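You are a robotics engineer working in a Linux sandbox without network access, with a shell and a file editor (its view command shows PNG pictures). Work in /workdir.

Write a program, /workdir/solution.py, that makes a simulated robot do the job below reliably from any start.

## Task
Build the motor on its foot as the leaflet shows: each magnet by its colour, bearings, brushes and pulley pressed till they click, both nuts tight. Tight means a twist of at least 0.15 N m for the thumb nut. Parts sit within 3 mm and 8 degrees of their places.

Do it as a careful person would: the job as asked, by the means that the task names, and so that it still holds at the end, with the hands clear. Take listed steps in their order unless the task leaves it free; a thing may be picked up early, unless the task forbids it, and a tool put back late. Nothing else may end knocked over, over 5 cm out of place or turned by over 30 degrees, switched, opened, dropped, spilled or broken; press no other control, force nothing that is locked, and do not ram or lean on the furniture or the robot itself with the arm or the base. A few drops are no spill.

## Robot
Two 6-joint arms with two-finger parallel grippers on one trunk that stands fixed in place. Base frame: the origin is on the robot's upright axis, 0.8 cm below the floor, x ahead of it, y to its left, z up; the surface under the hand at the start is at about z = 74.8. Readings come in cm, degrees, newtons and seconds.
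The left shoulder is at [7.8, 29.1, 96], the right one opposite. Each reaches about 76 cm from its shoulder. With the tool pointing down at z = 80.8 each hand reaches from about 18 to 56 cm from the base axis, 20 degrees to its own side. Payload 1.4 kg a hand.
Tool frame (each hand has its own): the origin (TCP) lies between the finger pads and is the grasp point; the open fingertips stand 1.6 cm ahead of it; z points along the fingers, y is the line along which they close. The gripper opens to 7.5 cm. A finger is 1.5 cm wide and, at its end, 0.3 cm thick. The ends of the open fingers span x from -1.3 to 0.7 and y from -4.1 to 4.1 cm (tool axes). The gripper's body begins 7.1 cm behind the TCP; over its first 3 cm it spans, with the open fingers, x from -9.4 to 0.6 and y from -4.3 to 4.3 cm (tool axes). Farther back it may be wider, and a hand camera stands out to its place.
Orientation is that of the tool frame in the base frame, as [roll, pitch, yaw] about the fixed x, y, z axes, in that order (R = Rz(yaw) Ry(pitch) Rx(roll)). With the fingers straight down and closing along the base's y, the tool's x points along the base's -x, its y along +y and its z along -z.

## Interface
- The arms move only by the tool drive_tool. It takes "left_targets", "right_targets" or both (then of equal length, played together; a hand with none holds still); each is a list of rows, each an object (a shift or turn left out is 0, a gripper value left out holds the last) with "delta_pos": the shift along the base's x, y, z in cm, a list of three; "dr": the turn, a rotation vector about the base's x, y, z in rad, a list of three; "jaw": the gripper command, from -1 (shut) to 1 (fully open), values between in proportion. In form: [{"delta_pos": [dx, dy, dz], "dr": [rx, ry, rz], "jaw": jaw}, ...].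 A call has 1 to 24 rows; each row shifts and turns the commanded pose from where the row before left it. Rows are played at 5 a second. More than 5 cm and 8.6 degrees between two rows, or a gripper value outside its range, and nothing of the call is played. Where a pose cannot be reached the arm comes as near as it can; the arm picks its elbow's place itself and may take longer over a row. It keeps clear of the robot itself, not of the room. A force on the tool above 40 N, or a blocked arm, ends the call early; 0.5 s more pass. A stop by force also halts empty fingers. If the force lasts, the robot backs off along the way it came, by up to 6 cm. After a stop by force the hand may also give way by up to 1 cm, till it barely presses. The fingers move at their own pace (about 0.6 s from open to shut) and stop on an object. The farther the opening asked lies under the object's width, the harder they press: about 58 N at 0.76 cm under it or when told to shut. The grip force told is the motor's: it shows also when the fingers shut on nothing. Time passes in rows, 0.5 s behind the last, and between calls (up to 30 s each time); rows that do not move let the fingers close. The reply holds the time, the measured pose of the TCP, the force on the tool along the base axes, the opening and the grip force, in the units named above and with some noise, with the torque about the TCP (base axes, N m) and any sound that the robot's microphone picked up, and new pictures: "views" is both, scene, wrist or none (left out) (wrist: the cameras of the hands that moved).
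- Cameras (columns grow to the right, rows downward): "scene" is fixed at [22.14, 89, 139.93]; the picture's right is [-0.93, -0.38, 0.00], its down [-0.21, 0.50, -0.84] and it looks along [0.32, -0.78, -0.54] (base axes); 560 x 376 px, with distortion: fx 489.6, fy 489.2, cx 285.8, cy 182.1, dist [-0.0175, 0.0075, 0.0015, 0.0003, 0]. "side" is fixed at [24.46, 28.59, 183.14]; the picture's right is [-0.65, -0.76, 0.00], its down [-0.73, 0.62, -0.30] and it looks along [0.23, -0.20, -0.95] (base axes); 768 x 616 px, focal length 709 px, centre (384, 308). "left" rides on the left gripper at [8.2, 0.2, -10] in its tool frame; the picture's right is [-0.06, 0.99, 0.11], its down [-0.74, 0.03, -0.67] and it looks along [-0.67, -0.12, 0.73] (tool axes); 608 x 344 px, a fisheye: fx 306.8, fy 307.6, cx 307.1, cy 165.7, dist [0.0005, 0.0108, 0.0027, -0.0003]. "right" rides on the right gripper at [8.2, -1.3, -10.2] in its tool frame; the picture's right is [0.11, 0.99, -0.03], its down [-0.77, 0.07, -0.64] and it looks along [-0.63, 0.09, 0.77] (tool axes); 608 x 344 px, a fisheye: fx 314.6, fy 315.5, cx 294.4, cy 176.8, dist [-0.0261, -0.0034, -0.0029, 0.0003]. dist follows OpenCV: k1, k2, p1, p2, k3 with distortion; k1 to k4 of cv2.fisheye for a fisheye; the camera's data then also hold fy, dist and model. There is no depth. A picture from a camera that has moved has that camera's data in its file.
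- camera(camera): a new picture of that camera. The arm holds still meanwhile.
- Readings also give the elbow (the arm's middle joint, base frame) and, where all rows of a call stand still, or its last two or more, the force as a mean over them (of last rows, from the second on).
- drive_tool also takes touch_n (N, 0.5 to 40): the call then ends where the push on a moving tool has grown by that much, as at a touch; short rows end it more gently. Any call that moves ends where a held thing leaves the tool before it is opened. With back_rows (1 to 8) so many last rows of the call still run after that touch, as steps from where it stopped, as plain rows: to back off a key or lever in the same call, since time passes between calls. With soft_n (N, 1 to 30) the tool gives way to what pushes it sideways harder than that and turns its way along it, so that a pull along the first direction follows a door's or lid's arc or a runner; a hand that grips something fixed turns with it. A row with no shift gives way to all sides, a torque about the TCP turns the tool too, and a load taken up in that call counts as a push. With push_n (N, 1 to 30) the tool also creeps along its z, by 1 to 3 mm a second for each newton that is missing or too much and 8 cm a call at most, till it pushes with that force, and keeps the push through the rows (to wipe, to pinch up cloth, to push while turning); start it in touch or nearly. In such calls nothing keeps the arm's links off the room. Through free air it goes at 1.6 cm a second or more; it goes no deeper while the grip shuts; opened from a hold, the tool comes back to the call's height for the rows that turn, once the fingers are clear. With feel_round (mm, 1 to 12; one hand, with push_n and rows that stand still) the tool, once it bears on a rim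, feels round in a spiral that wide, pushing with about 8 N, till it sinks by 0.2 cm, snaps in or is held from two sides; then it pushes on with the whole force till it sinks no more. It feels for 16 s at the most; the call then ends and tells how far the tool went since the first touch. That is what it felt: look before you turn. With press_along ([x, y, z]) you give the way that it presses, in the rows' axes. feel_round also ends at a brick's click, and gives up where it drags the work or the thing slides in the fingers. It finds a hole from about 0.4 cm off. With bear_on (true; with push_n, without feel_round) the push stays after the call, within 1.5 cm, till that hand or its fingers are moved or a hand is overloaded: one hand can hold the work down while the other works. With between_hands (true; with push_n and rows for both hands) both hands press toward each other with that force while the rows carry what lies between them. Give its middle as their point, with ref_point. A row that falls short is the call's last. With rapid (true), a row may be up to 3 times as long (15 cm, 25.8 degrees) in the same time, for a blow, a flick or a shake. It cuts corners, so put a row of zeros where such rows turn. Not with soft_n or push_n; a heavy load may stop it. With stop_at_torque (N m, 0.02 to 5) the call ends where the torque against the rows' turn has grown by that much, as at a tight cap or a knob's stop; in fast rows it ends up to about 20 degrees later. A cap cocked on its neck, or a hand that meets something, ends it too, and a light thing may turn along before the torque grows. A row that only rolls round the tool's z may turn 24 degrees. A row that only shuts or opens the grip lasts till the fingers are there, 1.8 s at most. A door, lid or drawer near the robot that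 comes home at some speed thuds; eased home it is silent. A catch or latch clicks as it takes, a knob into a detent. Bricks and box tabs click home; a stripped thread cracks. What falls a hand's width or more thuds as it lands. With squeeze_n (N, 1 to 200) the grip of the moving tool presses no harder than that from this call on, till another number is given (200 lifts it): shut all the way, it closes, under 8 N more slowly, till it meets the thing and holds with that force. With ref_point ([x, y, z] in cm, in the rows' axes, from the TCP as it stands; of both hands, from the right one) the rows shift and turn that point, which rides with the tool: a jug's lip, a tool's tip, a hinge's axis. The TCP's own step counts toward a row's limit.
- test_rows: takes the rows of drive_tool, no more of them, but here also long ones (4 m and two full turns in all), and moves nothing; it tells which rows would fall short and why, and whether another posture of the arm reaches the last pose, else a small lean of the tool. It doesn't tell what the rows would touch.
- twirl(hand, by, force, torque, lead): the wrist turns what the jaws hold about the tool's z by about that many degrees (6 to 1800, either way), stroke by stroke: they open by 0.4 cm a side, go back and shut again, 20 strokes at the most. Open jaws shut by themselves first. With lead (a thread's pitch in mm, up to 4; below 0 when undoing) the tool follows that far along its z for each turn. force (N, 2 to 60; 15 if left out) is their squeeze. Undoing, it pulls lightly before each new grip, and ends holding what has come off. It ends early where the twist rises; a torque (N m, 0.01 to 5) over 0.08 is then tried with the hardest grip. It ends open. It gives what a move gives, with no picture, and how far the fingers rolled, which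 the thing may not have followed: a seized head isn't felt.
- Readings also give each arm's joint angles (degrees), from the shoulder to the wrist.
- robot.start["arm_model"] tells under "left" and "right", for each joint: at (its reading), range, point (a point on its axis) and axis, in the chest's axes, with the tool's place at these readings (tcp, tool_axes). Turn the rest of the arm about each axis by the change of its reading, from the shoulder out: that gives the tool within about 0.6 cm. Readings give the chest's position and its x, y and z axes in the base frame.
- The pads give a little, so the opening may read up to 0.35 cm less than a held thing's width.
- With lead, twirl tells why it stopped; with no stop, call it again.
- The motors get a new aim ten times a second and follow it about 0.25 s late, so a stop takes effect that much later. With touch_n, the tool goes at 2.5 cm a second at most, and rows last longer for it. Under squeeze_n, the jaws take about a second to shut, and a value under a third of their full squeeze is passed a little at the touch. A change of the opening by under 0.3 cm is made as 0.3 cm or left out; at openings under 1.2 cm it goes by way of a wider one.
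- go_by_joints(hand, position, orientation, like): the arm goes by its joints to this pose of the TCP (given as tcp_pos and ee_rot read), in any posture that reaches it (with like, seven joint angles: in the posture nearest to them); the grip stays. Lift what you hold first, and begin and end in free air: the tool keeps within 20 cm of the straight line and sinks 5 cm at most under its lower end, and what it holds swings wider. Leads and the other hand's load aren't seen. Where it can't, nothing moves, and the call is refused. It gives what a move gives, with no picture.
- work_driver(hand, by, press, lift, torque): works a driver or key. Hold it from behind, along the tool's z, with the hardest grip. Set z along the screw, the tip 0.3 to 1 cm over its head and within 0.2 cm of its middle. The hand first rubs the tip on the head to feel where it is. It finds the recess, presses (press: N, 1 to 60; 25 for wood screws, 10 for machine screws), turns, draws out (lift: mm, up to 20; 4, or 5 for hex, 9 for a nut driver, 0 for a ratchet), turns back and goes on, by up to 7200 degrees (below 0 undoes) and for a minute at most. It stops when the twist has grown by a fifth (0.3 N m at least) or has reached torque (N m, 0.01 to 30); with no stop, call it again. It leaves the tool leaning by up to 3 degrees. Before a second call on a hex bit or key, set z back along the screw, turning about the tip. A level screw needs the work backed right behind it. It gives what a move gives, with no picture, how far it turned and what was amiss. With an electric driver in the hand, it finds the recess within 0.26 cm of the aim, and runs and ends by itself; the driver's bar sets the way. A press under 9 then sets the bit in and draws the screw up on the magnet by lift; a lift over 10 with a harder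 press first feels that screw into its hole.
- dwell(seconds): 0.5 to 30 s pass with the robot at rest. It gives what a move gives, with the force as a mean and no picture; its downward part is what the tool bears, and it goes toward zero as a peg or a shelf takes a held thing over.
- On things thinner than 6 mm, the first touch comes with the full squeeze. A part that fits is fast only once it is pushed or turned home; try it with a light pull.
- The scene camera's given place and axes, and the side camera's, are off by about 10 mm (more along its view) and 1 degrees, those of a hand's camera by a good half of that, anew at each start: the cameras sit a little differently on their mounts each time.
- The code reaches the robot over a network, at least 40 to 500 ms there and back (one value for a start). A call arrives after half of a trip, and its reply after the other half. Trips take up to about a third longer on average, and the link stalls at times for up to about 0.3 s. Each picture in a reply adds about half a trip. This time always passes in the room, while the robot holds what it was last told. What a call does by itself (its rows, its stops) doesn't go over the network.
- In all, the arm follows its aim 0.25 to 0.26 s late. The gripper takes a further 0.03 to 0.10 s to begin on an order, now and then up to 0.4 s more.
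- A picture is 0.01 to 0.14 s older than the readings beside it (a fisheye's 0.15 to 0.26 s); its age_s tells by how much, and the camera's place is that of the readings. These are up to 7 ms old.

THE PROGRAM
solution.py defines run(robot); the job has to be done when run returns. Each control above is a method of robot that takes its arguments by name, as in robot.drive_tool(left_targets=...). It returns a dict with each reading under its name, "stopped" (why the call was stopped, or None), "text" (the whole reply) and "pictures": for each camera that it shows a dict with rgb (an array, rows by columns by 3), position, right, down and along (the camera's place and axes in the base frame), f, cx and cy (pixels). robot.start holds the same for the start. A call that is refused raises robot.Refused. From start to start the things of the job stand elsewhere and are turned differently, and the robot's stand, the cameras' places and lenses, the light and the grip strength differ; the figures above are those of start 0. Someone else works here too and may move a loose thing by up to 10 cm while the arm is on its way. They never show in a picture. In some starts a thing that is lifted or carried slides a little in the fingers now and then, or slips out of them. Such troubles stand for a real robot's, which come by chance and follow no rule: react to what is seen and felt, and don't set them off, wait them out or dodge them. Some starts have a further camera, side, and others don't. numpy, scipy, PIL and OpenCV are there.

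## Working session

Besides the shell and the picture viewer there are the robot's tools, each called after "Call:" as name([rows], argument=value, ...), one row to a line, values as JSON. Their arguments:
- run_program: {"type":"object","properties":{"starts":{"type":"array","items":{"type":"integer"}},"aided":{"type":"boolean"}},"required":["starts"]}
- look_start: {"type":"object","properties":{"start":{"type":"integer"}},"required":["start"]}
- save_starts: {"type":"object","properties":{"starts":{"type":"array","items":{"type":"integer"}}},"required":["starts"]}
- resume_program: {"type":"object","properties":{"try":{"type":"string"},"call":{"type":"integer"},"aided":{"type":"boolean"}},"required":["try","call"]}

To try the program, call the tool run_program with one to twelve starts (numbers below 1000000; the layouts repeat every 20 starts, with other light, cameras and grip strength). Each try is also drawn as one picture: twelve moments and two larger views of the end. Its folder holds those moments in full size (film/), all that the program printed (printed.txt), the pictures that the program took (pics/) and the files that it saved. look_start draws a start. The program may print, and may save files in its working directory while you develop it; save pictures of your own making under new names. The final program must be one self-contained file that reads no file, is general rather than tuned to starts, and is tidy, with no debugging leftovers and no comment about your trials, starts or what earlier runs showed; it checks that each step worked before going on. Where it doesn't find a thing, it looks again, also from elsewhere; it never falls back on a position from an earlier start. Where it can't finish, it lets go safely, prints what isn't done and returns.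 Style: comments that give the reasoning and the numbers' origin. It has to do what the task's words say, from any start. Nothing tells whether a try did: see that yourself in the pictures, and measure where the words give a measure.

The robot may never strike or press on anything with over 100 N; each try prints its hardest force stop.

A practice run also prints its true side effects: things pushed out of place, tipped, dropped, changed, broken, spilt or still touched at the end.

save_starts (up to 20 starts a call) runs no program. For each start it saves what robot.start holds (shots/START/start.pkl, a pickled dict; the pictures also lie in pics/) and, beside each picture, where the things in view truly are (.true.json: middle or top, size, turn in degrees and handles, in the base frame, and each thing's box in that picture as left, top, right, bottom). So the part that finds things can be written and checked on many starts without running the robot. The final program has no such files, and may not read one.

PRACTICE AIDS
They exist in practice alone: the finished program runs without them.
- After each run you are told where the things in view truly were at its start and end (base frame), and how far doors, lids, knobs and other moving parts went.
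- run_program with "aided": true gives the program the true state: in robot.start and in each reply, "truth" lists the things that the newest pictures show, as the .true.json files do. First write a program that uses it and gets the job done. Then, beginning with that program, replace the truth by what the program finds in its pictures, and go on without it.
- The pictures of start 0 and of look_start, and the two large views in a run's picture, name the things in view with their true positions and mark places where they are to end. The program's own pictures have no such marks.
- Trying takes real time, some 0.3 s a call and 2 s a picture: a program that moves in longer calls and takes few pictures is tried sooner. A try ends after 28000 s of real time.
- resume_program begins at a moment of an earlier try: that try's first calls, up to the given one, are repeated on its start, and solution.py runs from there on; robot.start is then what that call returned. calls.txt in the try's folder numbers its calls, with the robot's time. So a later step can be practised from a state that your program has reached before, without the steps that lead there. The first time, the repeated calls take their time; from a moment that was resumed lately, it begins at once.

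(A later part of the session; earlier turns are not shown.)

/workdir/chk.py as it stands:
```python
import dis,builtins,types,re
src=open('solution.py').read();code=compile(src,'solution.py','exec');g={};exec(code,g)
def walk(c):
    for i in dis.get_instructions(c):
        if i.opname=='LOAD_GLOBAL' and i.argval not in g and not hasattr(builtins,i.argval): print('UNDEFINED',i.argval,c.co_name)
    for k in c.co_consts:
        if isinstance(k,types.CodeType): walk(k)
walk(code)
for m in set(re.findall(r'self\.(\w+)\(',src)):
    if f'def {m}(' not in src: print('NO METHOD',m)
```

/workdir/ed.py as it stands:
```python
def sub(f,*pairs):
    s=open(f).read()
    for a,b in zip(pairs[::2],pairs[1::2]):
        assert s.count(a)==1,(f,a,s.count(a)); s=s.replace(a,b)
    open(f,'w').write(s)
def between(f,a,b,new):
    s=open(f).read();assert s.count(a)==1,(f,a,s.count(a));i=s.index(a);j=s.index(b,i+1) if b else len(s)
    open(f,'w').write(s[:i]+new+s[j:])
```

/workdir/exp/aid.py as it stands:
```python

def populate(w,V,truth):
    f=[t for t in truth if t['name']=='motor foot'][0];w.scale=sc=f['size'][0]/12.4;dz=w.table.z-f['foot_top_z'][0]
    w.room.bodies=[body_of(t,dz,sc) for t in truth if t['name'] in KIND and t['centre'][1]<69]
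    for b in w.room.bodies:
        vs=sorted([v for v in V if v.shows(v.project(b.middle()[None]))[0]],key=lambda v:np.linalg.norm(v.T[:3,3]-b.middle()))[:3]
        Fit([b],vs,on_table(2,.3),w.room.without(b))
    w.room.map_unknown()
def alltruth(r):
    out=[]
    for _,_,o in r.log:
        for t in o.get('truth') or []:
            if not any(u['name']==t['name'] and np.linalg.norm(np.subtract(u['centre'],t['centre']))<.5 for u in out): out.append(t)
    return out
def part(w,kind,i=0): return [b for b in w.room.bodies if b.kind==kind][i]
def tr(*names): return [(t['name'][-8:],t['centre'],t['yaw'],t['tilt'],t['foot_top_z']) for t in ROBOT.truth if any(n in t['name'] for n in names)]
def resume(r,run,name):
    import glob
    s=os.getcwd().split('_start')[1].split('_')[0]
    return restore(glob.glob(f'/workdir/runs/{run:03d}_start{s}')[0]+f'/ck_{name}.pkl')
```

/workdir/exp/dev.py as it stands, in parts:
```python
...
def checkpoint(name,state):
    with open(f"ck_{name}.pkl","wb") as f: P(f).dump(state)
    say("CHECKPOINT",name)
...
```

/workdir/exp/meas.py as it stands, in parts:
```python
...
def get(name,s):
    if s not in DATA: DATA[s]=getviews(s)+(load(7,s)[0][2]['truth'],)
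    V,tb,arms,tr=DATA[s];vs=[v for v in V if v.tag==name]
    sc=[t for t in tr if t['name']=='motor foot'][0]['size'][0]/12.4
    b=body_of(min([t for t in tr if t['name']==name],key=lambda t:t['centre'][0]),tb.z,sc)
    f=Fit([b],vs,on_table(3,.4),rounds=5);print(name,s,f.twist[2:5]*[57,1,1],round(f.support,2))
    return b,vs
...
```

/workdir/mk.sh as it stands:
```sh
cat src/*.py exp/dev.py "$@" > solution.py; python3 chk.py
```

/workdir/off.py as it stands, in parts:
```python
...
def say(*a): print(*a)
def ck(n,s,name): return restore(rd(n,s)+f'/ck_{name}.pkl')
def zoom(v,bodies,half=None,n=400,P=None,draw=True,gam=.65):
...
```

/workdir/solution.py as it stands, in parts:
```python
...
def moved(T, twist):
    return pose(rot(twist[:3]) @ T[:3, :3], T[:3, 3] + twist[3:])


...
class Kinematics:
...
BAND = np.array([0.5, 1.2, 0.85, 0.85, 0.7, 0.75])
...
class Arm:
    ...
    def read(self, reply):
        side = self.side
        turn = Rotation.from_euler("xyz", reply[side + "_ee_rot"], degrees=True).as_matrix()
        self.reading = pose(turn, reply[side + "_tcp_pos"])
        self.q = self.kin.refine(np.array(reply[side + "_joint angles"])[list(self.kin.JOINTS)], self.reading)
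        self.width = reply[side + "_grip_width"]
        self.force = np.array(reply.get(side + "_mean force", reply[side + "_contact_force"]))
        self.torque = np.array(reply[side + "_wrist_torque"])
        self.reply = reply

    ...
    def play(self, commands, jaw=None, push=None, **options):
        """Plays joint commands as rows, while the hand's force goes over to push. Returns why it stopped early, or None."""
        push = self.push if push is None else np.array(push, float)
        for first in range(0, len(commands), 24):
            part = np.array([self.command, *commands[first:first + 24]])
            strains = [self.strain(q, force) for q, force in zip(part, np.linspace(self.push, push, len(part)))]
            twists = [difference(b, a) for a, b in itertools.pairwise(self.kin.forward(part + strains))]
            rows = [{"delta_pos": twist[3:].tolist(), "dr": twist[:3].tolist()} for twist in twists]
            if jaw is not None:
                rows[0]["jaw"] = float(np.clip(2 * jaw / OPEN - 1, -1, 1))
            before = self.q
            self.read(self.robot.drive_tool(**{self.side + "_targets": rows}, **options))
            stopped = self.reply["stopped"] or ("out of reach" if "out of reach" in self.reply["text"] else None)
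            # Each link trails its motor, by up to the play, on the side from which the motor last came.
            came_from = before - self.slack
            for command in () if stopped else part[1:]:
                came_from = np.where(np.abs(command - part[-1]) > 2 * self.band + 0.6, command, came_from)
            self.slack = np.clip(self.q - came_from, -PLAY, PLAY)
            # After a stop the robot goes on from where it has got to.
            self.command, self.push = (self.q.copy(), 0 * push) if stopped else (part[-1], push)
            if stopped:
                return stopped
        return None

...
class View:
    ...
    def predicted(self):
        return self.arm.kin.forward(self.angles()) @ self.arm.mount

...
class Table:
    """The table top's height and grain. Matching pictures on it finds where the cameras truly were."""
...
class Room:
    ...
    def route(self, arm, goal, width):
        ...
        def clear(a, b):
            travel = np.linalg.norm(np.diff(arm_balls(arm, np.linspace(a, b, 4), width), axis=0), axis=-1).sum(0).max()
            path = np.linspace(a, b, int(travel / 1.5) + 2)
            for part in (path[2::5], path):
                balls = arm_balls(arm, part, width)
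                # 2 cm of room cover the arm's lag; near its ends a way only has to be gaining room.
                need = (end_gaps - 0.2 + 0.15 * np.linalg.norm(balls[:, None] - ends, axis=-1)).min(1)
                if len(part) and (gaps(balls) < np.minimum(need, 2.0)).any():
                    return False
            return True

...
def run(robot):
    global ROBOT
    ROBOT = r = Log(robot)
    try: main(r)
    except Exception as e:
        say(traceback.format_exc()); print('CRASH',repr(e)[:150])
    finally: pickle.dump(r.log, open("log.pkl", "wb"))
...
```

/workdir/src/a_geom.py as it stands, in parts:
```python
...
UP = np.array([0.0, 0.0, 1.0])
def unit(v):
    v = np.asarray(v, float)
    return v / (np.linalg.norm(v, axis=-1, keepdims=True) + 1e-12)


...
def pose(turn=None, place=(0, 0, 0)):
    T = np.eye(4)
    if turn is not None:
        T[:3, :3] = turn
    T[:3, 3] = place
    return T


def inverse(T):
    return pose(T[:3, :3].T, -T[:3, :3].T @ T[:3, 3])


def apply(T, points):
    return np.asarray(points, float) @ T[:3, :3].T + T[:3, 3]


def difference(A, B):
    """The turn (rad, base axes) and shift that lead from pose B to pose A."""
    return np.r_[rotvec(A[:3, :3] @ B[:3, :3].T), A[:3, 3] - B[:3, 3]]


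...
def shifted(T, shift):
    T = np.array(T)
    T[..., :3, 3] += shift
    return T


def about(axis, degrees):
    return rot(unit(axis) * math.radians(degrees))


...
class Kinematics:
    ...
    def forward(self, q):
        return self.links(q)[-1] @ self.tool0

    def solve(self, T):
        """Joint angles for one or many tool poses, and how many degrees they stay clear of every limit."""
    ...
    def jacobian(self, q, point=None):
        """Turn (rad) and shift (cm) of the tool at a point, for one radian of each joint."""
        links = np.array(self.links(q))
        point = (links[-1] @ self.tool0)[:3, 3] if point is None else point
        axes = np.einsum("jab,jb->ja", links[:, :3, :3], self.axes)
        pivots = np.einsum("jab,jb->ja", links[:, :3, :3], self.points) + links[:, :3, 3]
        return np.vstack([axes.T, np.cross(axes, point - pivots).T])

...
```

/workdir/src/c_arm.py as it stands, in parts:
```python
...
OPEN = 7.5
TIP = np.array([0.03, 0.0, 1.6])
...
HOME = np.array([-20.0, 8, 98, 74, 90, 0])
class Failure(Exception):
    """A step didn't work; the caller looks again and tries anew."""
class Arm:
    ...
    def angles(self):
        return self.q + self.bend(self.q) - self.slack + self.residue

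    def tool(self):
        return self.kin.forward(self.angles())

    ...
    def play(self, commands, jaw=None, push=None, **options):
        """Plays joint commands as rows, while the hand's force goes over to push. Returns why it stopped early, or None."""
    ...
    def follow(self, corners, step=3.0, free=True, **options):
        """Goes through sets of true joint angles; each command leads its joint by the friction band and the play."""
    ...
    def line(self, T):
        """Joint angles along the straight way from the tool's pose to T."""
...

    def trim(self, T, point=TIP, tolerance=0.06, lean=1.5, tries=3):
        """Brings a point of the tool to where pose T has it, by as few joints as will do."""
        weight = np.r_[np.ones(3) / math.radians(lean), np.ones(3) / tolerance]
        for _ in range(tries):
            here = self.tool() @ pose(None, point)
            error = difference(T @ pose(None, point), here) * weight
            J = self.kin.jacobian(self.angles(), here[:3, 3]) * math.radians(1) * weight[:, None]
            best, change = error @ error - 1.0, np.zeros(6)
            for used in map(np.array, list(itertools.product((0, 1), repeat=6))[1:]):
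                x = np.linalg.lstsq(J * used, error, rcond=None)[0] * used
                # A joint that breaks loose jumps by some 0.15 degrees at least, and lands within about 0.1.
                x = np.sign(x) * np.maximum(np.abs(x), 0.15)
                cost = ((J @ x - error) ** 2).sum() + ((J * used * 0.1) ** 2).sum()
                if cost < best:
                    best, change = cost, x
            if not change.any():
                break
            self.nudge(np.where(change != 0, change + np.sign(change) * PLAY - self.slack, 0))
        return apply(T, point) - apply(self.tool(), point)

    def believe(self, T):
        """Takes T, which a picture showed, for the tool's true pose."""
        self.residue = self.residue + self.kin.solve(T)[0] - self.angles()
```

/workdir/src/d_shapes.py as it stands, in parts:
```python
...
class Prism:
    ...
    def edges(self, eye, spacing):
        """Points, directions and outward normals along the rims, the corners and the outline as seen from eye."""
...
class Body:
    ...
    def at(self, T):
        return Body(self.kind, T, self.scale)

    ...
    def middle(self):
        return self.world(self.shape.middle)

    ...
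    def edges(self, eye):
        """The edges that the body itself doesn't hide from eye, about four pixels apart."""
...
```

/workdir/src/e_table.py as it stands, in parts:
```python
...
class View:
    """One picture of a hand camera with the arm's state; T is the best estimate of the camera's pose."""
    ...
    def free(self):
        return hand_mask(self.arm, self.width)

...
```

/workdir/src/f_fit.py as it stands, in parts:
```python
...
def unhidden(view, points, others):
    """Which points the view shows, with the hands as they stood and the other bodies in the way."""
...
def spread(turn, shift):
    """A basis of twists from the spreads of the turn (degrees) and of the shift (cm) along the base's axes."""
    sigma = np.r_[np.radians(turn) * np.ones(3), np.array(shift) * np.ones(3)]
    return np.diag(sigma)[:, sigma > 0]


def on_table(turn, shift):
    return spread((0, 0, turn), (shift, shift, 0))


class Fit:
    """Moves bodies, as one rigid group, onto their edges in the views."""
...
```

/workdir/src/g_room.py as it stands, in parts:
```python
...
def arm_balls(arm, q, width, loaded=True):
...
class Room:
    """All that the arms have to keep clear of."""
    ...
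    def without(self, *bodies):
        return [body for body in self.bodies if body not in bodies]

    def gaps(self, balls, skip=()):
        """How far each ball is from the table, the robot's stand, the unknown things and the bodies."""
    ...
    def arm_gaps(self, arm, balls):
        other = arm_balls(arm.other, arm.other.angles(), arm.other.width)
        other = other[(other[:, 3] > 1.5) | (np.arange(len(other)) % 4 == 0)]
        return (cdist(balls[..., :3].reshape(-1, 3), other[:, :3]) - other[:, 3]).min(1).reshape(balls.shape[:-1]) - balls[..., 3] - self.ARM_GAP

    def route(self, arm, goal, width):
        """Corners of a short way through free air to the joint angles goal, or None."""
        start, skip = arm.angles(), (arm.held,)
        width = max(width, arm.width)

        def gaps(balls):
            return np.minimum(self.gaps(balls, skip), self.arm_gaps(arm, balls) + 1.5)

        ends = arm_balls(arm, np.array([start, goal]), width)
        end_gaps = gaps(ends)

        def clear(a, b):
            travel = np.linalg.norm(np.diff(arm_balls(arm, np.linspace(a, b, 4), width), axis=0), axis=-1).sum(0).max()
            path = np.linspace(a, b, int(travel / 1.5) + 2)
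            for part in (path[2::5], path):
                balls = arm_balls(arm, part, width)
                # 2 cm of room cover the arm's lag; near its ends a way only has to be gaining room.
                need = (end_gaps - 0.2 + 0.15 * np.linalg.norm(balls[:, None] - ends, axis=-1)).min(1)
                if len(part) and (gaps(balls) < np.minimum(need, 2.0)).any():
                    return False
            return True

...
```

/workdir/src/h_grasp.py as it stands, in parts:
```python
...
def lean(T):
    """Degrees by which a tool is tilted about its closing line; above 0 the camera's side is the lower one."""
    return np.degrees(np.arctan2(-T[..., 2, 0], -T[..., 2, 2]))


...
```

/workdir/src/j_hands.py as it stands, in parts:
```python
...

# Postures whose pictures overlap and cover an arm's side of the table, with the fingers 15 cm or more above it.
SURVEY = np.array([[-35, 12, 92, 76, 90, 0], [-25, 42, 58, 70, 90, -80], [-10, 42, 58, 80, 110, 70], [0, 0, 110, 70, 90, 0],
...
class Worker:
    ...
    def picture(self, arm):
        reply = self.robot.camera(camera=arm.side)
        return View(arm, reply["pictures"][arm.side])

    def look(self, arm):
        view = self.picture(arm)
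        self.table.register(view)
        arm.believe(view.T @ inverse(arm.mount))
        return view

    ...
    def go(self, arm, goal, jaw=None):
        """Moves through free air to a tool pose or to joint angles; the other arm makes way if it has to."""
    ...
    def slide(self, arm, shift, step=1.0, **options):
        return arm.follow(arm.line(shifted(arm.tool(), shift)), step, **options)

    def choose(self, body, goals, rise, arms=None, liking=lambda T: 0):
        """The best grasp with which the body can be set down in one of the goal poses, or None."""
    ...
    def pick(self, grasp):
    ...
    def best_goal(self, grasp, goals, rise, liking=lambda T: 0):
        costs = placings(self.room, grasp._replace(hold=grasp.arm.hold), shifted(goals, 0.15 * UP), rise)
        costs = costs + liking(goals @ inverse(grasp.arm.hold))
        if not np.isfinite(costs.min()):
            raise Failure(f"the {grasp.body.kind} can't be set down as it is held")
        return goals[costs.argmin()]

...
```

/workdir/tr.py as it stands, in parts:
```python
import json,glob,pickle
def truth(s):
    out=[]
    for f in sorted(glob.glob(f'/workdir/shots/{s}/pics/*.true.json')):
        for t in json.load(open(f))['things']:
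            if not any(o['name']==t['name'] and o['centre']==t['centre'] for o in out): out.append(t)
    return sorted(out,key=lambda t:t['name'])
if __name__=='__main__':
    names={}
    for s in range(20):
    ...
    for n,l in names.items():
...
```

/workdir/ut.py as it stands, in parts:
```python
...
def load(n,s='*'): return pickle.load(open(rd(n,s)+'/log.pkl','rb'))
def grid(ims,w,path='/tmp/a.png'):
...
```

```bash
cd /workdir && export OMP_NUM_THREADS=1
python3 - <<'EOF'
from ed import *
sub('src/c_arm.py','''    def trim(self, T, point=TIP, tolerance=0.06, lean=1.5, tries=3):
        """Brings a point of the tool to where pose T has it, by as few joints as will do."""
        weight = np.r_[np.ones(3) / math.radians(lean), np.ones(3) / tolerance]
''','''    def sinking(self, point):
        """How a point of the tool moves for each degree by which the shoulder alone lowers the arm."""
        return self.kin.jacobian(self.angles(), apply(self.tool(), point))[3:, 1] * math.radians(1)

    def trim(self, T, point=TIP, across=0.12, along=0.12, tilt=2.5, tries=3):
        """Brings a point of the tool to where pose T has it, by as few joints as will do.

        The tolerances are in cm across and along the way on which the shoulder lowers it, and in degrees.
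        """
        way, weight = unit(self.sinking(point)), np.eye(6) / math.radians(tilt)
        weight[3:, 3:] = np.eye(3) / across + np.outer(way, way) * (1 / along - 1 / across)
''','error = difference(T @ pose(None, point), here) * weight','error = weight @ difference(T @ pose(None, point), here)',
'J = self.kin.jacobian(self.angles(), here[:3, 3]) * math.radians(1) * weight[:, None]','J = weight @ self.kin.jacobian(self.angles(), here[:3, 3]) * math.radians(1)',
'error @ error - 1.0','error @ error - 0.5')
open('src/i_watch.py','w').write('''

# ---------------------------------------------------------------- choosing where to look from

class Outlook:
    """What a hand's camera would see from a tool pose."""
    project = View.project

    def __init__(self, arm, tool, width):
        self.lens, self.T = arm.lens, tool @ arm.mount
        self.hands = lambda: ((tool, width), (arm.other.tool(), arm.other.width))


def insight(view, body, others, point, reach):
    """How well (an inverse covariance) a body's edges round a point tell its place in a view."""
    eye = view.T[:3, 3]
    points, directions = body.edges(eye)
    near = np.linalg.norm(points - point, axis=1) < reach
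    points, directions = points[near], directions[near]
    seen = unhidden(view, points, [b for b in others if b is not body])
    across = unit(np.cross(points[seen] - eye, directions[seen])) * view.lens.focal[0] / np.linalg.norm(point - eye)
    return across.T @ across / (20 + len(across)) / 0.3 ** 2


def outlooks(room, arm, point, rng, near=15, far=28, count=3000):
    """Joint angles, well clear of everything, from which the arm's camera has a point in its picture."""
    azimuth, height = rng.uniform(0, 2 * math.pi, count), np.radians(rng.uniform(20, 80, count))
    along = np.c_[np.cos(azimuth) * np.cos(height), np.sin(azimuth) * np.cos(height), -np.sin(height)]
    right = unit(np.cross(UP, along))
    # The point is to lie in the half of the picture that the fingers leave free.
    aside = Rotation.from_euler("ZYX", rng.uniform([-70, -22, -20], [70, 22, -2], (count, 3)), degrees=True).as_matrix()
    cameras = np.tile(np.eye(4), (count, 1, 1))
    cameras[:, :3, :3] = np.stack([right, np.cross(along, right), along], -1) @ aside
    cameras[:, :3, 3] = point - along * rng.uniform(near, far, (count, 1))
    q, margins = arm.kin.solve(cameras @ inverse(arm.mount))
    q = q[margins > 6][:500]
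    balls = arm_balls(arm, q, OPEN)
    return q[(room.gaps(balls).min(1) > 2.2) & (room.arm_gaps(arm, balls).min(1) > 2.0)]


def best_outlook(room, arm, bodies, point, known, rng, reach=3.0):
    """Where an arm's camera adds most to what the known views tell of the bodies' places round a point."""
    before = [sum((insight(view, body, room.bodies, point, reach) for view in known), np.eye(3) / 0.3 ** 2) for body in bodies]

    def doubt(q):
        view = Outlook(arm, arm.kin.forward(q), OPEN)
        return sum(np.trace(np.linalg.inv(H + insight(view, body, room.bodies, point, reach))) for body, H in zip(bodies, before))

    here = arm.angles()
    found = [(doubt(q), q) for q in outlooks(room, arm, point, rng)[:70]]
    if arm.width > OPEN - 0.5 and room.arm_gaps(arm, arm_balls(arm, here, OPEN)).min() > 1.0:
        found.append((0.7 * doubt(here), None))
    if not found:
        raise Failure("there is no room to look")
    return min(found, key=lambda pair: pair[0])[1]
''')
open('src/k_fitter.py','w').write('''

# ---------------------------------------------------------------- guiding a part to its place

class Fitter(Worker):
    def __init__(self, robot):
        super().__init__(robot)
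        self.motor = []

    def look_at_motor(self, arm, shaken=0.0):
        """A view whose pose is tied to the motor's edges, so that errors of the table's map drop out."""
        view = self.look(arm)
        others = self.room.without(*self.motor)
        if arm.held:
            arm.held.T = arm.tool() @ arm.hold
        if shaken:
            fit = Fit(self.motor, [view], on_table(8 * shaken, shaken), others)
            say("  motor moved", fit.twist[2:5] * [57, 1, 1], "sup %.2f" % fit.support)
        copies = [body.at(body.T) for body in self.motor]
        lever = np.eye(6)
        lever[3:, :3] = np.cross(np.eye(3), view.T[:3, 3] - copies[0].middle())
        doubt = lever @ np.linalg.inv(view.information) @ lever.T * 4 + spread(0.1, 0.04) ** 2
        fit = Fit(copies[:1], [view], np.linalg.cholesky(doubt), others + copies[1:], rounds=2, search=False)
        view.T, view.fit = inverse(fit.change) @ view.T, fit
        arm.believe(view.T @ inverse(arm.mount))
        if arm.held:
            arm.held.T = arm.tool() @ arm.hold
        return view

    def watch(self, arm, bodies, point, known, reach=3.0):
        q = best_outlook(self.room, arm, bodies, point, known, self.rng, reach)
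        if q is not None:
            self.go(arm, q, OPEN)
        return self.look_at_motor(arm)

    def measure_hold(self, arm, views):
        """Finds how the part sits in the fingers: it can turn about their closing line and slide between the pads."""
        body = arm.held
        basis = np.kron(np.eye(2), arm.tool()[:3, :3]) @ spread((0.7, 2.5, 0.7), (0.15, 0.05, 0.15))
        fit = Fit([body], views, basis, self.room.without(body), rounds=4)
        before, arm.hold = arm.hold, inverse(arm.tool()) @ body.T
        say("  hold change", difference(arm.hold, before) * [57, 57, 57, 1, 1, 1], "sup %.2f" % fit.support, fit.count, np.sqrt(np.diag(fit.doubt)) * [57, 57, 57, 10, 10, 10])
        return fit

    def aim(self, arm, goal, point, gap):
        """Sets the held part so that the shoulder alone lowers it, by gap, to its goal pose. Returns the miss that is left."""
        T, point = goal @ inverse(arm.hold), apply(arm.hold, point)
        way = arm.sinking(point) / -arm.sinking(point)[2]
        for _ in range(5):
            miss = apply(arm.tool(), point) - apply(T, point)
            height, miss = miss[2], miss + way * miss[2]
            before = arm.q
            arm.trim(shifted(T, -way * gap), point, across=0.035, along=0.5 * gap, tilt=2.0)
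            if arm.q is before:
                break
            self.look_at_motor(arm)
        return miss[:2], height

    def lower(self, arm, depth, point=TIP):
        """Lowers the hand by the shoulder alone, so that no other joint breaks loose."""
        turn = depth / -arm.sinking(point)[2]
        return arm.play([arm.q + [0, arm.band[1] + turn * share, 0, 0, 0, 0] for share in np.linspace(0, 1, 7)])
''')
open('exp/e10.py','w').write('''
def spun(T,n=36): return np.array([T@pose(about(UP,a)) for a in np.arange(n)*360/n])
def main(r):
    w=resume(r,13,'foot');w.__class__=Fitter;foot=part(w,'foot');w.motor=[foot]
    t=[t for t in r.start['truth'] if t['name']=='motor foot'][0];foot.T[:3,:3]=about(UP,t['yaw'])
    a=w.arms[0];w.slide(a,5*UP);w.look_at_motor(a,.4);w.watch(a,[foot],foot.middle(),[],8);w.look_at_motor(a,.2)
    b=min([b for b in w.room.bodies if b.kind=='bearing'],key=lambda b:b.T[0,3])
    mouth=foot.T@pose(None,[0,0,1.97*w.scale]);like=lambda T:((lean(T)-5)/12)**2
    g=w.choose(b,spun(mouth),3.0,liking=like);w.pick(g);arm=g.arm
    goal=w.best_goal(g,spun(mouth),3.0)
    w.go(arm,shifted(goal@inverse(arm.hold),3*UP));w.look_at_motor(arm)
    arm.follow(arm.line(shifted(goal@inverse(arm.hold),.6*UP)),.8)
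    v=w.look_at_motor(arm);u=w.watch(arm.other,[b],b.middle(),[v]);w.measure_hold(arm,[v,u])
    say(v.fit.twist*[57,57,57,1,1,1],v.fit.support,u.fit.twist*[57,57,57,1,1,1],u.fit.support)
    checkpoint('hover',(w,g,goal,v,u))
    probe(w,arm,goal,[(0,0),(.1,0),(-.1,0),(0,.1),(0,-.1),(.2,0),(-.2,0),(0,.2),(0,-.2),(0,0)])
    checkpoint('in',(w,g,goal))
def probe(w,arm,goal,offs,depth=.8):
    out=unit((goal[:3,3]-arm.kin.base)*[1,1,0]);F=np.array([out,np.cross(UP,out),UP])
    for i,o in enumerate(offs):
        if i:
            arm.follow(arm.line(shifted(goal@inverse(arm.hold),1.3*UP)),.8);arm.follow(arm.line(shifted(goal@inverse(arm.hold),.45*UP)),.8);w.look_at_motor(arm)
        miss,h=w.aim(arm,shifted(goal,o@F[:2]),[0,0,0],.35);q=arm.q
        w.lower(arm,h+depth);w.look_at_motor(arm)
        say('try',o,'miss',F[:2,:2]@miss,'h %.2f'%h,'-> at',F@(arm.held.T[:3,3]-goal[:3,3]),'tilt',F[:2]@arm.held.T[:3,2]*57,'dq',arm.q-q)
''')
EOF
sh mk.sh exp/aid.py exp/e10.py
```

```text
(no output)
```

Call:
resume_program(try="013_start12", call=68, aided=true)

```text
start 12: the program ran to its end; ended at 197 s after 10 calls; force stops 0; side effects: none; picture: runs/014_start12/film.png
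truly, at the start (base frame, cm): motor foot middle [62.0, 12.2, 78.1], turned -15.0 degrees; copper armature middle [48.2, -7.1, 78.7], turned -7.0 degrees; brass spacer middle [33.2, 22.8, 74.0], turned -59.0 degrees; steel motor can middle [51.3, 36.7, 76.5], turned -94.0 degrees; end shield middle [42.6, 24.3, 74.3], turned -167.0 degrees; cooling fan middle [50.7, 2.4, 74.6], turned 53.0 degrees; ball bearing middle [54.3, -17.4, 74.0], turned 156.0 degrees; red magnet middle [57.0, 0.6, 74.4], turned -17.0 degrees; blue magnet middle [68.2, 30.1, 74.4], turned 62.0 degrees; ball bearing middle [48.4, -22.0, 74.0], turned -19.0 degrees; yellow carbon brush middle [63.0, -8.0, 74.6], turned 72.0 degrees; yellow carbon brush middle [65.0, -16.8, 75.7], turned 100.0 degrees; thumb nut middle [44.6, 14.2, 74.3], turned -162.0 degrees; thumb nut middle [37.3, 37.2, 74.3], turned -146.0 degrees; black pulley middle [39.7, -12.2, 74.3], turned -104.0 degrees; parts block middle [64.0, -12.3, 74.8], turned -77.0 degrees
truly, at the end (base frame, cm): motor foot middle [38.0, 1.2, 78.1], turned -117.0 degrees; copper armature middle [48.2, -7.1, 78.7], turned -7.0 degrees; brass spacer middle [33.2, 22.8, 74.0], turned -59.0 degrees; steel motor can middle [51.3, 36.7, 76.5], turned -94.0 degrees; end shield middle [42.6, 24.3, 74.3], turned -167.0 degrees; cooling fan middle [50.7, 2.4, 74.6], turned 53.0 degrees; ball bearing middle [54.3, -17.4, 74.0], turned 156.0 degrees; red magnet middle [57.0, 0.6, 74.4], turned -17.0 degrees; blue magnet middle [68.2, 30.1, 74.4], turned 62.0 degrees; ball bearing middle [48.4, -22.0, 74.0], turned -19.0 degrees; yellow carbon brush middle [63.0, -8.0, 74.6], turned 72.0 degrees; yellow carbon brush middle [65.0, -16.8, 75.7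], turned 100.0 degrees; thumb nut middle [44.6, 14.2, 74.3], turned -162.0 degrees; thumb nut middle [37.3, 37.2, 74.3], turned -146.0 degrees; black pulley middle [39.7, -12.2, 74.3], turned -104.0 degrees; parts block middle [64.0, -12.3, 74.8], turned -77.0 degrees
CRASH TypeError("Arm.trim() got an unexpected keyword argument 'tolerance'")
```

```bash
cd /workdir && ls -d runs/014*; cat runs/014*/say.txt
```

```text
runs/014_start12
#2 t177   motor moved [-0.76  0.01  0.03] sup 0.47
#5 t184   motor moved [0.38 0.07 0.09] sup 0.49
#7 t191 pick bearing right lean 10 open 4.0 cost 2.9 [-0.03 -0.07 -0.02] sup 0.56 61
#10 t196 Traceback (most recent call last):
  File "solution.py", line 1576, in run
    try: main(r)
         ~~~~^^^
  File "solution.py", line 1612, in main
    g=w.choose(b,spun(mouth),3.0,liking=like);w.pick(g);arm=g.arm
                                              ~~~~~~^^^
  File "solution.py", line 1435, in pick
    e1 = arm.trim(T, tolerance=0.12, lean=2.5)
TypeError: Arm.trim() got an unexpected keyword argument 'tolerance'
```

```bash
cd /workdir && export OMP_NUM_THREADS=1; sed -i 's/arm.trim(T, tolerance=0.12, lean=2.5)/arm.trim(T)/' src/j_hands.py; cat > mock.py <<'EOF'
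"""dry run of solution.py: kinematic robot, vision stubbed. usage: mock.py START [RUN CALL]"""
import sys,os,pickle,glob
S=int(sys.argv[1]);os.makedirs(f'/tmp/mock_start{S}',exist_ok=True);sys.path.insert(0,'/workdir')
from tr import truth as _truth
exec(compile(open('/workdir/solution.py').read(),'/workdir/solution.py','exec'));os.chdir(f'/tmp/mock_start{S}')
if os.path.exists('say.txt'):os.remove('say.txt')
ROOMS=[]
class Mock:
    class Refused(Exception):pass
    def __init__(s):
        s.start=pickle.load(open(f'/workdir/shots/{S%20}/start.pkl','rb'));s.start['truth']=_truth(S%20)
        s.k={x:Kinematics(s.start,x) for x in('left','right')};s.q={x:np.array(s.start[x+'_joint angles'])[[0,1,3,4,5,6]] for x in s.k}
        s.c={x:s.k[x].forward(s.q[x]) for x in s.k};s.w={x:7.5 for x in s.k};s.t=0
    def reply(s,text=''):
        o=dict(stopped=None,text=text,clock=s.t,pictures={})
        for x,k in s.k.items():
            T=k.forward(s.q[x]);o.update({x+'_tcp_pos':T[:3,3],x+'_ee_rot':Rotation.from_matrix(T[:3,:3]).as_euler('xyz',True),x+'_joint angles':np.insert(s.q[x],2,0),x+'_grip_width':s.w[x],x+'_contact_force':[0,0,0],x+'_wrist_torque':[0,0,0]})
        return o
    def drive_tool(s,**k):
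        text=''
        for x in s.k:
            rows=k.get(x+'_targets',[]);assert len(rows)<=24
            for r in rows:
                assert np.linalg.norm(r['delta_pos'])<=5 and np.linalg.norm(r['dr'])<=.15,r
                s.c[x]=moved(s.c[x],np.r_[r['dr'],r['delta_pos']]);c,m=s.k[x].solve(s.c[x]);s.t+=.2
                if m<0:text='out of reach'
                s.q[x]=np.clip(s.q[x],c-BAND,c+BAND)
                if 'jaw' in r: s.w[x]=max((r['jaw']+1)*3.75,EXPECT.pop(x,0) if r['jaw']<-.99 else 0)
        s.t+=.7;return s.reply(text)
    def camera(s,camera): return dict(stopped=None,text='',pictures={camera:s.start['pictures'][camera]})
    def __getattr__(s,n): return lambda **k:s.reply()
EXPECT={};M=Mock()
_vi=View.__init__
def vi(s,arm,p): _vi(s,arm,p);s.q=arm.q;s.T=s.predicted()
View.__init__=vi
def reg(s,v,hidden=None): v.information=np.linalg.inv(v.doubt());v.patches=50
Table.register=reg
def align(profiles,pivot,basis,offset,search): return np.zeros(basis.shape[1]),np.eye(basis.shape[1])*.01,.5
def cal(s,arms,views): s.z=[t for t in M.start['truth'] if t['name']=='motor foot'][0]['foot_top_z'][0];s.weight+=1
Table.calibrate=cal
def find_mount(a,v):pass
_pick=Worker.pick
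def pk(s,g,*a,**k): EXPECT[g.arm.side]=g.width-.05;return _pick(s,g,*a,**k)
Worker.pick=pk
_rs=restore
def restore(p):
    o=_rs(p);w=o[0] if isinstance(o,tuple) else o
    for a in w.arms: M.q[a.side]=a.q.copy();M.c[a.side]=M.k[a.side].forward(a.command);M.w[a.side]=a.width
    return o
def checkpoint(*a):pass
if os.path.exists('/workdir/exp/mockx.py'):exec(open('/workdir/exp/mockx.py').read())
pickle.dump=lambda *a:0
run(M);L=open('say.txt').read().split('\n');print('\n'.join(l[:170] for l in L[-int(os.environ.get('N',8)):]))
EOF
sh mk.sh exp/aid.py exp/e10.py; python3 mock.py 12
```

```text
CRASH Failure('the right arm finds no free way')
  File "/workdir/solution.py", line 1614, in main
    w.go(arm,shifted(goal@inverse(arm.hold),3*UP));w.look_at_motor(arm)
    ~~~~^^^^^^^^^^^^^^^^^^^^^^^^^^^^^^^^^^^^^^^^^^
  File "/workdir/solution.py", line 1392, in go
    raise Failure(f"the {arm.side} arm finds no free way")
Failure: the right arm finds no free way
```

```bash
cd /workdir && export OMP_NUM_THREADS=1; python3 - <<'EOF'
from ed import *
between('src/j_hands.py','    def go(self','    def slide','''    def headroom(self, arm, T, width):
        """How far above pose T the hand is out from between things."""
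        heights = np.array([0, 1.5, 3, 4.5, 6, 8, 10, 12])
        q, margins = arm.kin.solve([shifted(T, height * UP) for height in heights])
        count = max(np.cumprod(margins > 3).sum(), 1)
        gaps = self.room.gaps(arm_balls(arm, q[:count], width), (arm.held,)).min(1)
        return heights[np.minimum(gaps, 1.4).argmax()]

    def go(self, arm, goal, jaw=None):
        """Moves through free air to a tool pose or to joint angles; the other arm makes way if it has to."""
        width = arm.width if jaw is None else jaw
        rise = self.headroom(arm, arm.tool(), arm.width)
        if rise:
            self.slide(arm, rise * UP, 1.5)
        T = goal if np.ndim(goal) == 2 else arm.kin.forward(goal)
        rise = self.headroom(arm, T, width)
        q = arm.kin.solve([shifted(T, rise * UP), T])[0]
        free = self.room.arm_gaps(arm, arm_balls(arm, q, width)).min() > 0
        corners = self.room.route(arm, q[0], width) if free else None
        if corners is None and goal is not HOME and np.abs(arm.other.angles() - HOME).max() > 5:
            self.go(arm.other, HOME)
            corners = self.room.route(arm, q[0], width)
        if corners is None:
            raise Failure(f"the {arm.side} arm finds no free way")
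        if np.abs(q[0] - arm.q).max() > 20:
            arm.residue = np.zeros(6)
        stopped = arm.follow(corners, jaw=jaw) or rise and arm.follow(arm.line(shifted(T, 0.8 * rise * UP), T), 1.2)
        if stopped:
            raise Failure(f"the {arm.side} arm was stopped: {stopped}")

''')
between('src/c_arm.py','    def line(self','    def grip','''    def line(self, *poses):
        """Joint angles along the straight ways from the tool's pose through the given ones."""
        way = []
        for a, b in itertools.pairwise((self.tool(), *poses)):
            twist = difference(b, a)
            count = int(max(np.linalg.norm(twist[3:]) / 2.0, np.linalg.norm(twist[:3]) / 0.1)) + 1
            way += [moved(a, twist * (i + 1) / count) for i in range(count)]
        corners, margins = self.kin.solve(way)
        if margins.min() < 1:
            raise Failure("a straight move leaves the arm's reach")
        return list(corners)

''')
EOF
sh mk.sh exp/aid.py exp/e10.py; N=4 python3 mock.py 12
```

```text
CRASH Failure('the right arm finds no free way')
    raise Failure(f"the {arm.side} arm finds no free way")
Failure: the right arm finds no free way
```

```bash
cd /workdir && export OMP_NUM_THREADS=1; cat > exp/mockx.py <<'EOF'
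_route=Room.route
def route(s,arm,goal,width):
    o=_route(s,arm,goal,width)
    if o is None:
        for q in (arm.angles(),goal):
            B=arm_balls(arm,q,width);g=s.gaps(B,(arm.held,));print('NOROUTE',arm.side,q.round(),arm.kin.solve(arm.kin.forward(q))[1].round(),g.min().round(2),g.argmin(),B[g.argmin()],s.arm_gaps(arm,B).min().round(1))
    return o
Room.route=route
EOF
N=30 python3 mock.py 12 | grep -v '^ '
```

```text
NOROUTE right [ 11.  47.  84.  40.  86. -26.] 47.0 2.44 145 [ 47.53 -22.1   75.96   0.  ] 49.4
NOROUTE right [42. 46. 76. 53. 98. 60.] 35.0 1.56 22 [40.43  1.73 82.99  0.37] 23.9
CRASH Failure('the right arm finds no free way')
#2 t2   motor moved [0. 0. 0.] sup 0.50
#6 t12   motor moved [0. 0. 0.] sup 0.50
#8 t16 pick bearing right lean 9 open 4.0 cost 2.9 [0. 0. 0.] sup 0.50 50
#16 t24   refit [0. 0. 0.] err [-0.02  0.02 -0.15] [-0.    0.01 -0.01] width 2.157258064516129 2.21 moved [0. 0. 0.] sup 0.50 hold err [-0.02  0.18 -0.17  0.    0.01  0.0
#17 t26   lifted [ 0.2  -0.52 -0.17  0.15  0.02  0.07] [0 0 0]
#18 t31 Traceback (most recent call last):
Failure: the right arm finds no free way
```

```bash
cd /workdir && export OMP_NUM_THREADS=1; sed -i 's/^                    return False$/                    X=gaps(balls)-np.minimum(need,2);i=np.unravel_index(X.argmin(),X.shape);print("BLK",a.round(),b.round(),i[1],balls[i],gaps(balls)[i].round(2),need[i].round(2));return False/' solution.py; python3 mock.py 12 | grep BLK | awk 'NR%3==0' | head -12
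```

```text
BLK [ 11.  47.  84.  40.  86. -26.] [42. 46. 76. 53. 98. 60.] 23 [41.35 -0.37 82.41  0.37] -0.09 2.13
BLK [42. 46. 76. 53. 98. 60.] [42. 43. 68. 64. 98. 60.] 153 [39.27  1.07 82.23  0.  ] 1.93 2.09
BLK [42. 46. 76. 53. 98. 60.] [43. 41. 70. 63. 99. 61.] 151 [36.66  1.19 82.2   0.  ] 1.87 2.09
BLK [42. 46. 76. 53. 98. 60.] [42. 42. 76. 53. 98. 60.] 159 [39.26  0.59 81.85  0.  ] 1.88 2.19
BLK [42. 46. 76. 53. 98. 60.] [42. 22. 76. 53. 98. 60.] 159 [39.4   0.71 82.43  0.  ] 1.87 2.28
BLK [42. 46. 76. 53. 98. 60.] [ 4. 45. 93. 64. 91. 56.] 23 [40.66 -0.71 82.29  0.37] 0.59 2.14
BLK [42. 46. 76. 53. 98. 60.] [29. 35. 85. 70. 93.  2.] 16 [39.59 -0.1  82.7   0.3 ] 1.5 1.89
BLK [42. 46. 76. 53. 98. 60.] [35. 19. 97. 55. 91. 56.] 4 [37.56  0.98 82.62  0.18] 1.99 2.6
BLK [42. 46. 76. 53. 98. 60.] [29. 21. 97. 72. 92.  8.] 10 [38.93 -0.01 82.57  0.24] 1.81 2.1
BLK [ 11.  44.  81.  45.  86. -26.] [42. 46. 76. 53. 98. 60.] 16 [41.41 -0.48 82.09  0.3 ] 0.03 1.98
BLK [ 11.  42.  78.  50.  86. -26.] [42. 46. 76. 53. 98. 60.] 16 [41.41 -0.48 82.46  0.3 ] 0.07 1.99
BLK [ 11.  40.  73.  58.  86. -26.] [42. 46. 76. 53. 98. 60.] 10 [41.08 -0.45 82.27  0.24] 0.22 2.18
```

```bash
cd /workdir && export OMP_NUM_THREADS=1; python3 - <<'EOF'
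from ed import *
sub('src/g_room.py','end_gaps = gaps(ends)','end_gaps = gaps(ends).min(1, keepdims=True)','end_gaps - 0.2 + 0.15 *','end_gaps - 0.3 + 0.05 *')
sub('src/j_hands.py','np.minimum(gaps, 1.4)','np.minimum(gaps, 1.8)')
EOF
sh mk.sh exp/aid.py exp/e10.py; N=4 python3 mock.py 12
```

```text
#92 t112 try (0, 0.2) miss [-0.01  0.01] h 0.35 -> at [-0.39  0.22 -0.79] tilt [ 1.21 -0.58] dq [ 0.    1.54 -0.    0.    0.    0.  ]
#101 t121 try (0, -0.2) miss [-0.01 -0.  ] h 0.33 -> at [-0.39 -0.19 -0.79] tilt [1.22 0.64] dq [ 0.   1.5  0.  -0.   0.  -0. ]
#110 t131 try (0, 0) miss [-0.01  0.01] h 0.34 -> at [-0.39  0.02 -0.79] tilt [ 1.21 -0.02] dq [ 0.    1.52  0.    0.    0.   -0.  ]
```

Call:
resume_program(try="013_start12", call=68, aided=true)

```text
start 12: the program ran to its end; ended at 518 s after 267 calls; force stops 0; side effects: mo foot is still touched; mo bearing1 is still touched; picture: runs/015_start12/film.png
truly, at the start (base frame, cm): motor foot middle [62.0, 12.2, 78.1], turned -15.0 degrees; copper armature middle [48.2, -7.1, 78.7], turned -7.0 degrees; brass spacer middle [33.2, 22.8, 74.0], turned -59.0 degrees; steel motor can middle [51.3, 36.7, 76.5], turned -94.0 degrees; end shield middle [42.6, 24.3, 74.3], turned -167.0 degrees; cooling fan middle [50.7, 2.4, 74.6], turned 53.0 degrees; ball bearing middle [54.3, -17.4, 74.0], turned 156.0 degrees; red magnet middle [57.0, 0.6, 74.4], turned -17.0 degrees; blue magnet middle [68.2, 30.1, 74.4], turned 62.0 degrees; ball bearing middle [48.4, -22.0, 74.0], turned -19.0 degrees; yellow carbon brush middle [63.0, -8.0, 74.6], turned 72.0 degrees; yellow carbon brush middle [65.0, -16.8, 75.7], turned 100.0 degrees; thumb nut middle [44.6, 14.2, 74.3], turned -162.0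 degrees; thumb nut middle [37.3, 37.2, 74.3], turned -146.0 degrees; black pulley middle [39.7, -12.2, 74.3], turned -104.0 degrees; parts block middle [64.0, -12.3, 74.8], turned -77.0 degrees
truly, at the end (base frame, cm): motor foot middle [38.0, 1.2, 78.1], turned -117.0 degrees; copper armature middle [48.2, -7.1, 78.7], turned -7.0 degrees; brass spacer middle [33.2, 22.8, 74.0], turned -59.0 degrees; steel motor can middle [51.3, 36.7, 76.5], turned -94.0 degrees; end shield middle [42.6, 24.3, 74.3], turned -167.0 degrees; cooling fan middle [50.7, 2.4, 74.6], turned 53.0 degrees; ball bearing middle [54.3, -17.4, 74.0], turned 156.0 degrees; red magnet middle [57.0, 0.6, 74.4], turned -17.0 degrees; blue magnet middle [68.2, 30.1, 74.4], turned 62.0 degrees; ball bearing middle [38.0, 1.1, 75.8], turned 9.0 degrees; yellow carbon brush middle [63.0, -8.0, 74.6], turned 72.0 degrees; yellow carbon brush middle [65.0, -16.8, 75.7], turned 100.0 degrees; thumb nut middle [44.6, 14.2, 74.3], turned -162.0 degrees; thumb nut middle [37.3, 37.2, 74.3], turned -146.0 degrees; black pulley middle [39.7, -12.2, 74.3], turned -104.0 degrees; parts block middle [64.0, -12.3, 74.8], turned -77.0 degrees
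```

```bash
cd /workdir && cat runs/015*/say.txt
```

```text
#2 t177   motor moved [-0.61  0.05  0.09] sup 0.47
#5 t184   motor moved [0.23 0.04 0.03] sup 0.50
#7 t190 pick bearing right lean 10 open 4.0 cost 2.9 [-0.02 -0.07 -0.02] sup 0.60 56
#17 t203   refit [-0.    0.01 -0.01] err [ 0.08 -0.02 -0.18] [-0.09 -0.01 -0.01] width 2.08 2.21 moved [-0.02  0.04 -0.04] sup 0.56 hold err [ 0.    0.43  2.01  0.1   0.02 -0.01]
#18 t206   lifted [-0.15  0.15  0.91 -0.14 -0.05 -0.75] [-0.5  0.1 -4.4]
#27 t226   hold change [ 0.17 -2.9  -0.04 -0.06  0.02  0.03] sup 0.48 66 [0.78 0.61 0.69 0.2  0.32 0.35]
#27 t226 [-0.03  0.01 -0.01 -0.04  0.02  0.06] 0.4243338255606091 [-0.04  0.01  0.01 -0.02 -0.05  0.06] 0.504565611277814
#27 t226 CHECKPOINT hover
#47 t249 try (0, 0) miss [0.01 0.01] h 0.35 -> at [-0.08 -0.   -0.09] tilt [ 0.67 -1.2 ] dq [ 0.06  0.74 -0.04  0.14  0.06 -0.08]
#58 t264 try (0.1, 0) miss [-0.01 -0.01] h 0.37 -> at [ 0.17 -0.    0.14] tilt [0.09 0.18] dq [-0.    0.42 -0.01  0.02  0.09  0.09]
#76 t286 try (-0.1, 0) miss [ 0.05 -0.  ] h 0.41 -> at [-0.13 -0.01 -0.12] tilt [ 0.73 -0.37] dq [ 0.08  0.77 -0.08  0.04  0.01 -0.02]
#169 t391 try (0, 0.1) miss [-0.24 -0.05] h 0.10 -> at [0.13 0.08 0.12] tilt [ 0.17 -0.11] dq [-0.08  0.15  0.02 -0.13  0.08  0.01]
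#183 t409 try (0, -0.1) miss [0.02 0.03] h 0.37 -> at [-0.09 -0.03 -0.13] tilt [0.43 0.08] dq [-0.04  0.79  0.04  0.11 -0.07 -0.09]
#194 t425 try (0.2, 0) miss [ 0.   -0.02] h 0.32 -> at [ 0.26 -0.01  0.14] tilt [0.01 0.02] dq [ 0.01  0.28  0.09 -0.06  0.05 -0.05]
#204 t439 try (-0.2, 0) miss [ 0.01 -0.01] h 0.35 -> at [-0.16 -0.    0.04] tilt [0.26 0.03] dq [-0.06  0.43  0.01  0.03 -0.05  0.06]
#216 t455 try (0, 0.2) miss [-0.03 -0.01] h 0.36 -> at [0.03 0.18 0.12] tilt [ 0.04 -0.36] dq [-0.01  0.44  0.01  0.05  0.02 -0.06]
#242 t487 try (0, -0.2) miss [-0.03 -0.02] h 0.34 -> at [ 0.05 -0.22  0.13] tilt [0.34 0.69] dq [ 0.08  0.39  0.06 -0.02  0.05 -0.02]
#267 t518 try (0, 0) miss [ 0.03 -0.  ] h 0.38 -> at [-0.11 -0.   -0.12] tilt [0.67 0.02] dq [ 0.03  0.81  0.02  0.18 -0.01  0.  ]
#267 t518 CHECKPOINT in
```

```bash
cd /workdir && export OMP_NUM_THREADS=1; python3 - <<'EOF'
exec(open('off.py').read())
w,g,goal,v,u=ck(15,12,'hover');b=g.body
L=load(15,12);import copy
ims=[zoom(x,[b]+w.motor,half=3.5,P=goal[:3,3],n=480) for x in (v,u)]
for i in (47,58,204,216):
    x=copy.copy(v);x.rgb=L[i][2]['pictures']['right']['rgb'];ims.append(zoom(x,[b],half=2.5,n=480,draw=False))
    print([t for t in L[i][2]['truth'] if 'bearing' in t['name']])
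grid(ims,3);print(w.table.z,w.scale,inverse(g.arm.hold)@np.r_[TIP,1],lean(g.arm.tool()))
for i in range(84,112): print(L[i][0][0],L[i][2].get('right_joint angles'),end=';') if i%2 else 0
EOF
```

```text
[{'name': 'ball bearing', 'centre': [54.3, -17.4, 74.0], 'size': [2.2, 2.2, 0.7], 'yaw': 156.0, 'tilt': 0, 'foot_top_z': [73.6, 74.4]}, {'name': 'ball bearing', 'centre': [38.0, 1.2, 75.8], 'size': [2.2, 2.2, 0.7], 'yaw': 5.0, 'tilt': 2, 'foot_top_z': [75.4, 76.2]}]
[{'name': 'ball bearing', 'centre': [54.3, -17.4, 74.0], 'size': [2.2, 2.2, 0.7], 'yaw': 156.0, 'tilt': 0, 'foot_top_z': [73.6, 74.4]}, {'name': 'ball bearing', 'centre': [38.2, 1.3, 76.1], 'size': [2.2, 2.2, 0.7], 'yaw': 7.0, 'tilt': 0, 'foot_top_z': [75.7, 76.4]}]
[{'name': 'ball bearing', 'centre': [54.3, -17.4, 74.0], 'size': [2.2, 2.2, 0.7], 'yaw': 156.0, 'tilt': 0, 'foot_top_z': [73.6, 74.4]}, {'name': 'ball bearing', 'centre': [38.0, 1.1, 76.0], 'size': [2.2, 2.2, 0.7], 'yaw': 8.0, 'tilt': 1, 'foot_top_z': [75.6, 76.4]}]
[{'name': 'ball bearing', 'centre': [54.3, -17.4, 74.0], 'size': [2.2, 2.2, 0.7], 'yaw': 156.0, 'tilt': 0, 'foot_top_z': [73.6, 74.4]}, {'name': 'ball bearing', 'centre': [38.0, 1.4, 76.0], 'size': [2.2, 2.2, 0.7], 'yaw': 7.0, 'tilt': 2, 'foot_top_z': [75.6, 76.5]}]
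73.52036133760771 0.9274193548387096 [0.15 0.18 0.39 1.  ] 10.089141383254622
d [44.6, 52.7, 0.0, 73.1, 47.4, 86.5, -15.8];d [44.5, 52.8, 0.0, 73.1, 47.4, 86.5, -15.8];d [44.5, 53.1, 0.0, 73.1, 47.5, 86.5, -15.8];d [44.5, 52.9, 0.0, 73.1, 47.8, 86.5, -15.8];d [44.5, 52.9, 0.0, 73.1, 47.8, 86.3, -17.5];d [44.5, 52.9, 0.0, 73.1, 47.8, 85.9, -18.0];d [44.4, 52.7, 0.0, 73.1, 47.8, 86.0, -17.9];d [44.4, 52.7, 0.0, 73.1, 47.8, 86.0, -17.9];d [44.4, 52.7, 0.0, 73.1, 47.8, 86.0, -17.4];d [44.5, 52.7, 0.0, 73.1, 47.8, 86.0, -17.4];d [44.6, 53.3, 0.0, 73.1, 47.8, 86.0, -17.4];d [44.6, 52.5, 0.0, 73.1, 47.7, 86.0, -17.6];d [44.6, 52.6, 0.0, 73.1, 47.7, 86.0, -17.8];d [44.5, 52.6, 0.0, 73.1, 47.7, 86.0, -17.8];
```

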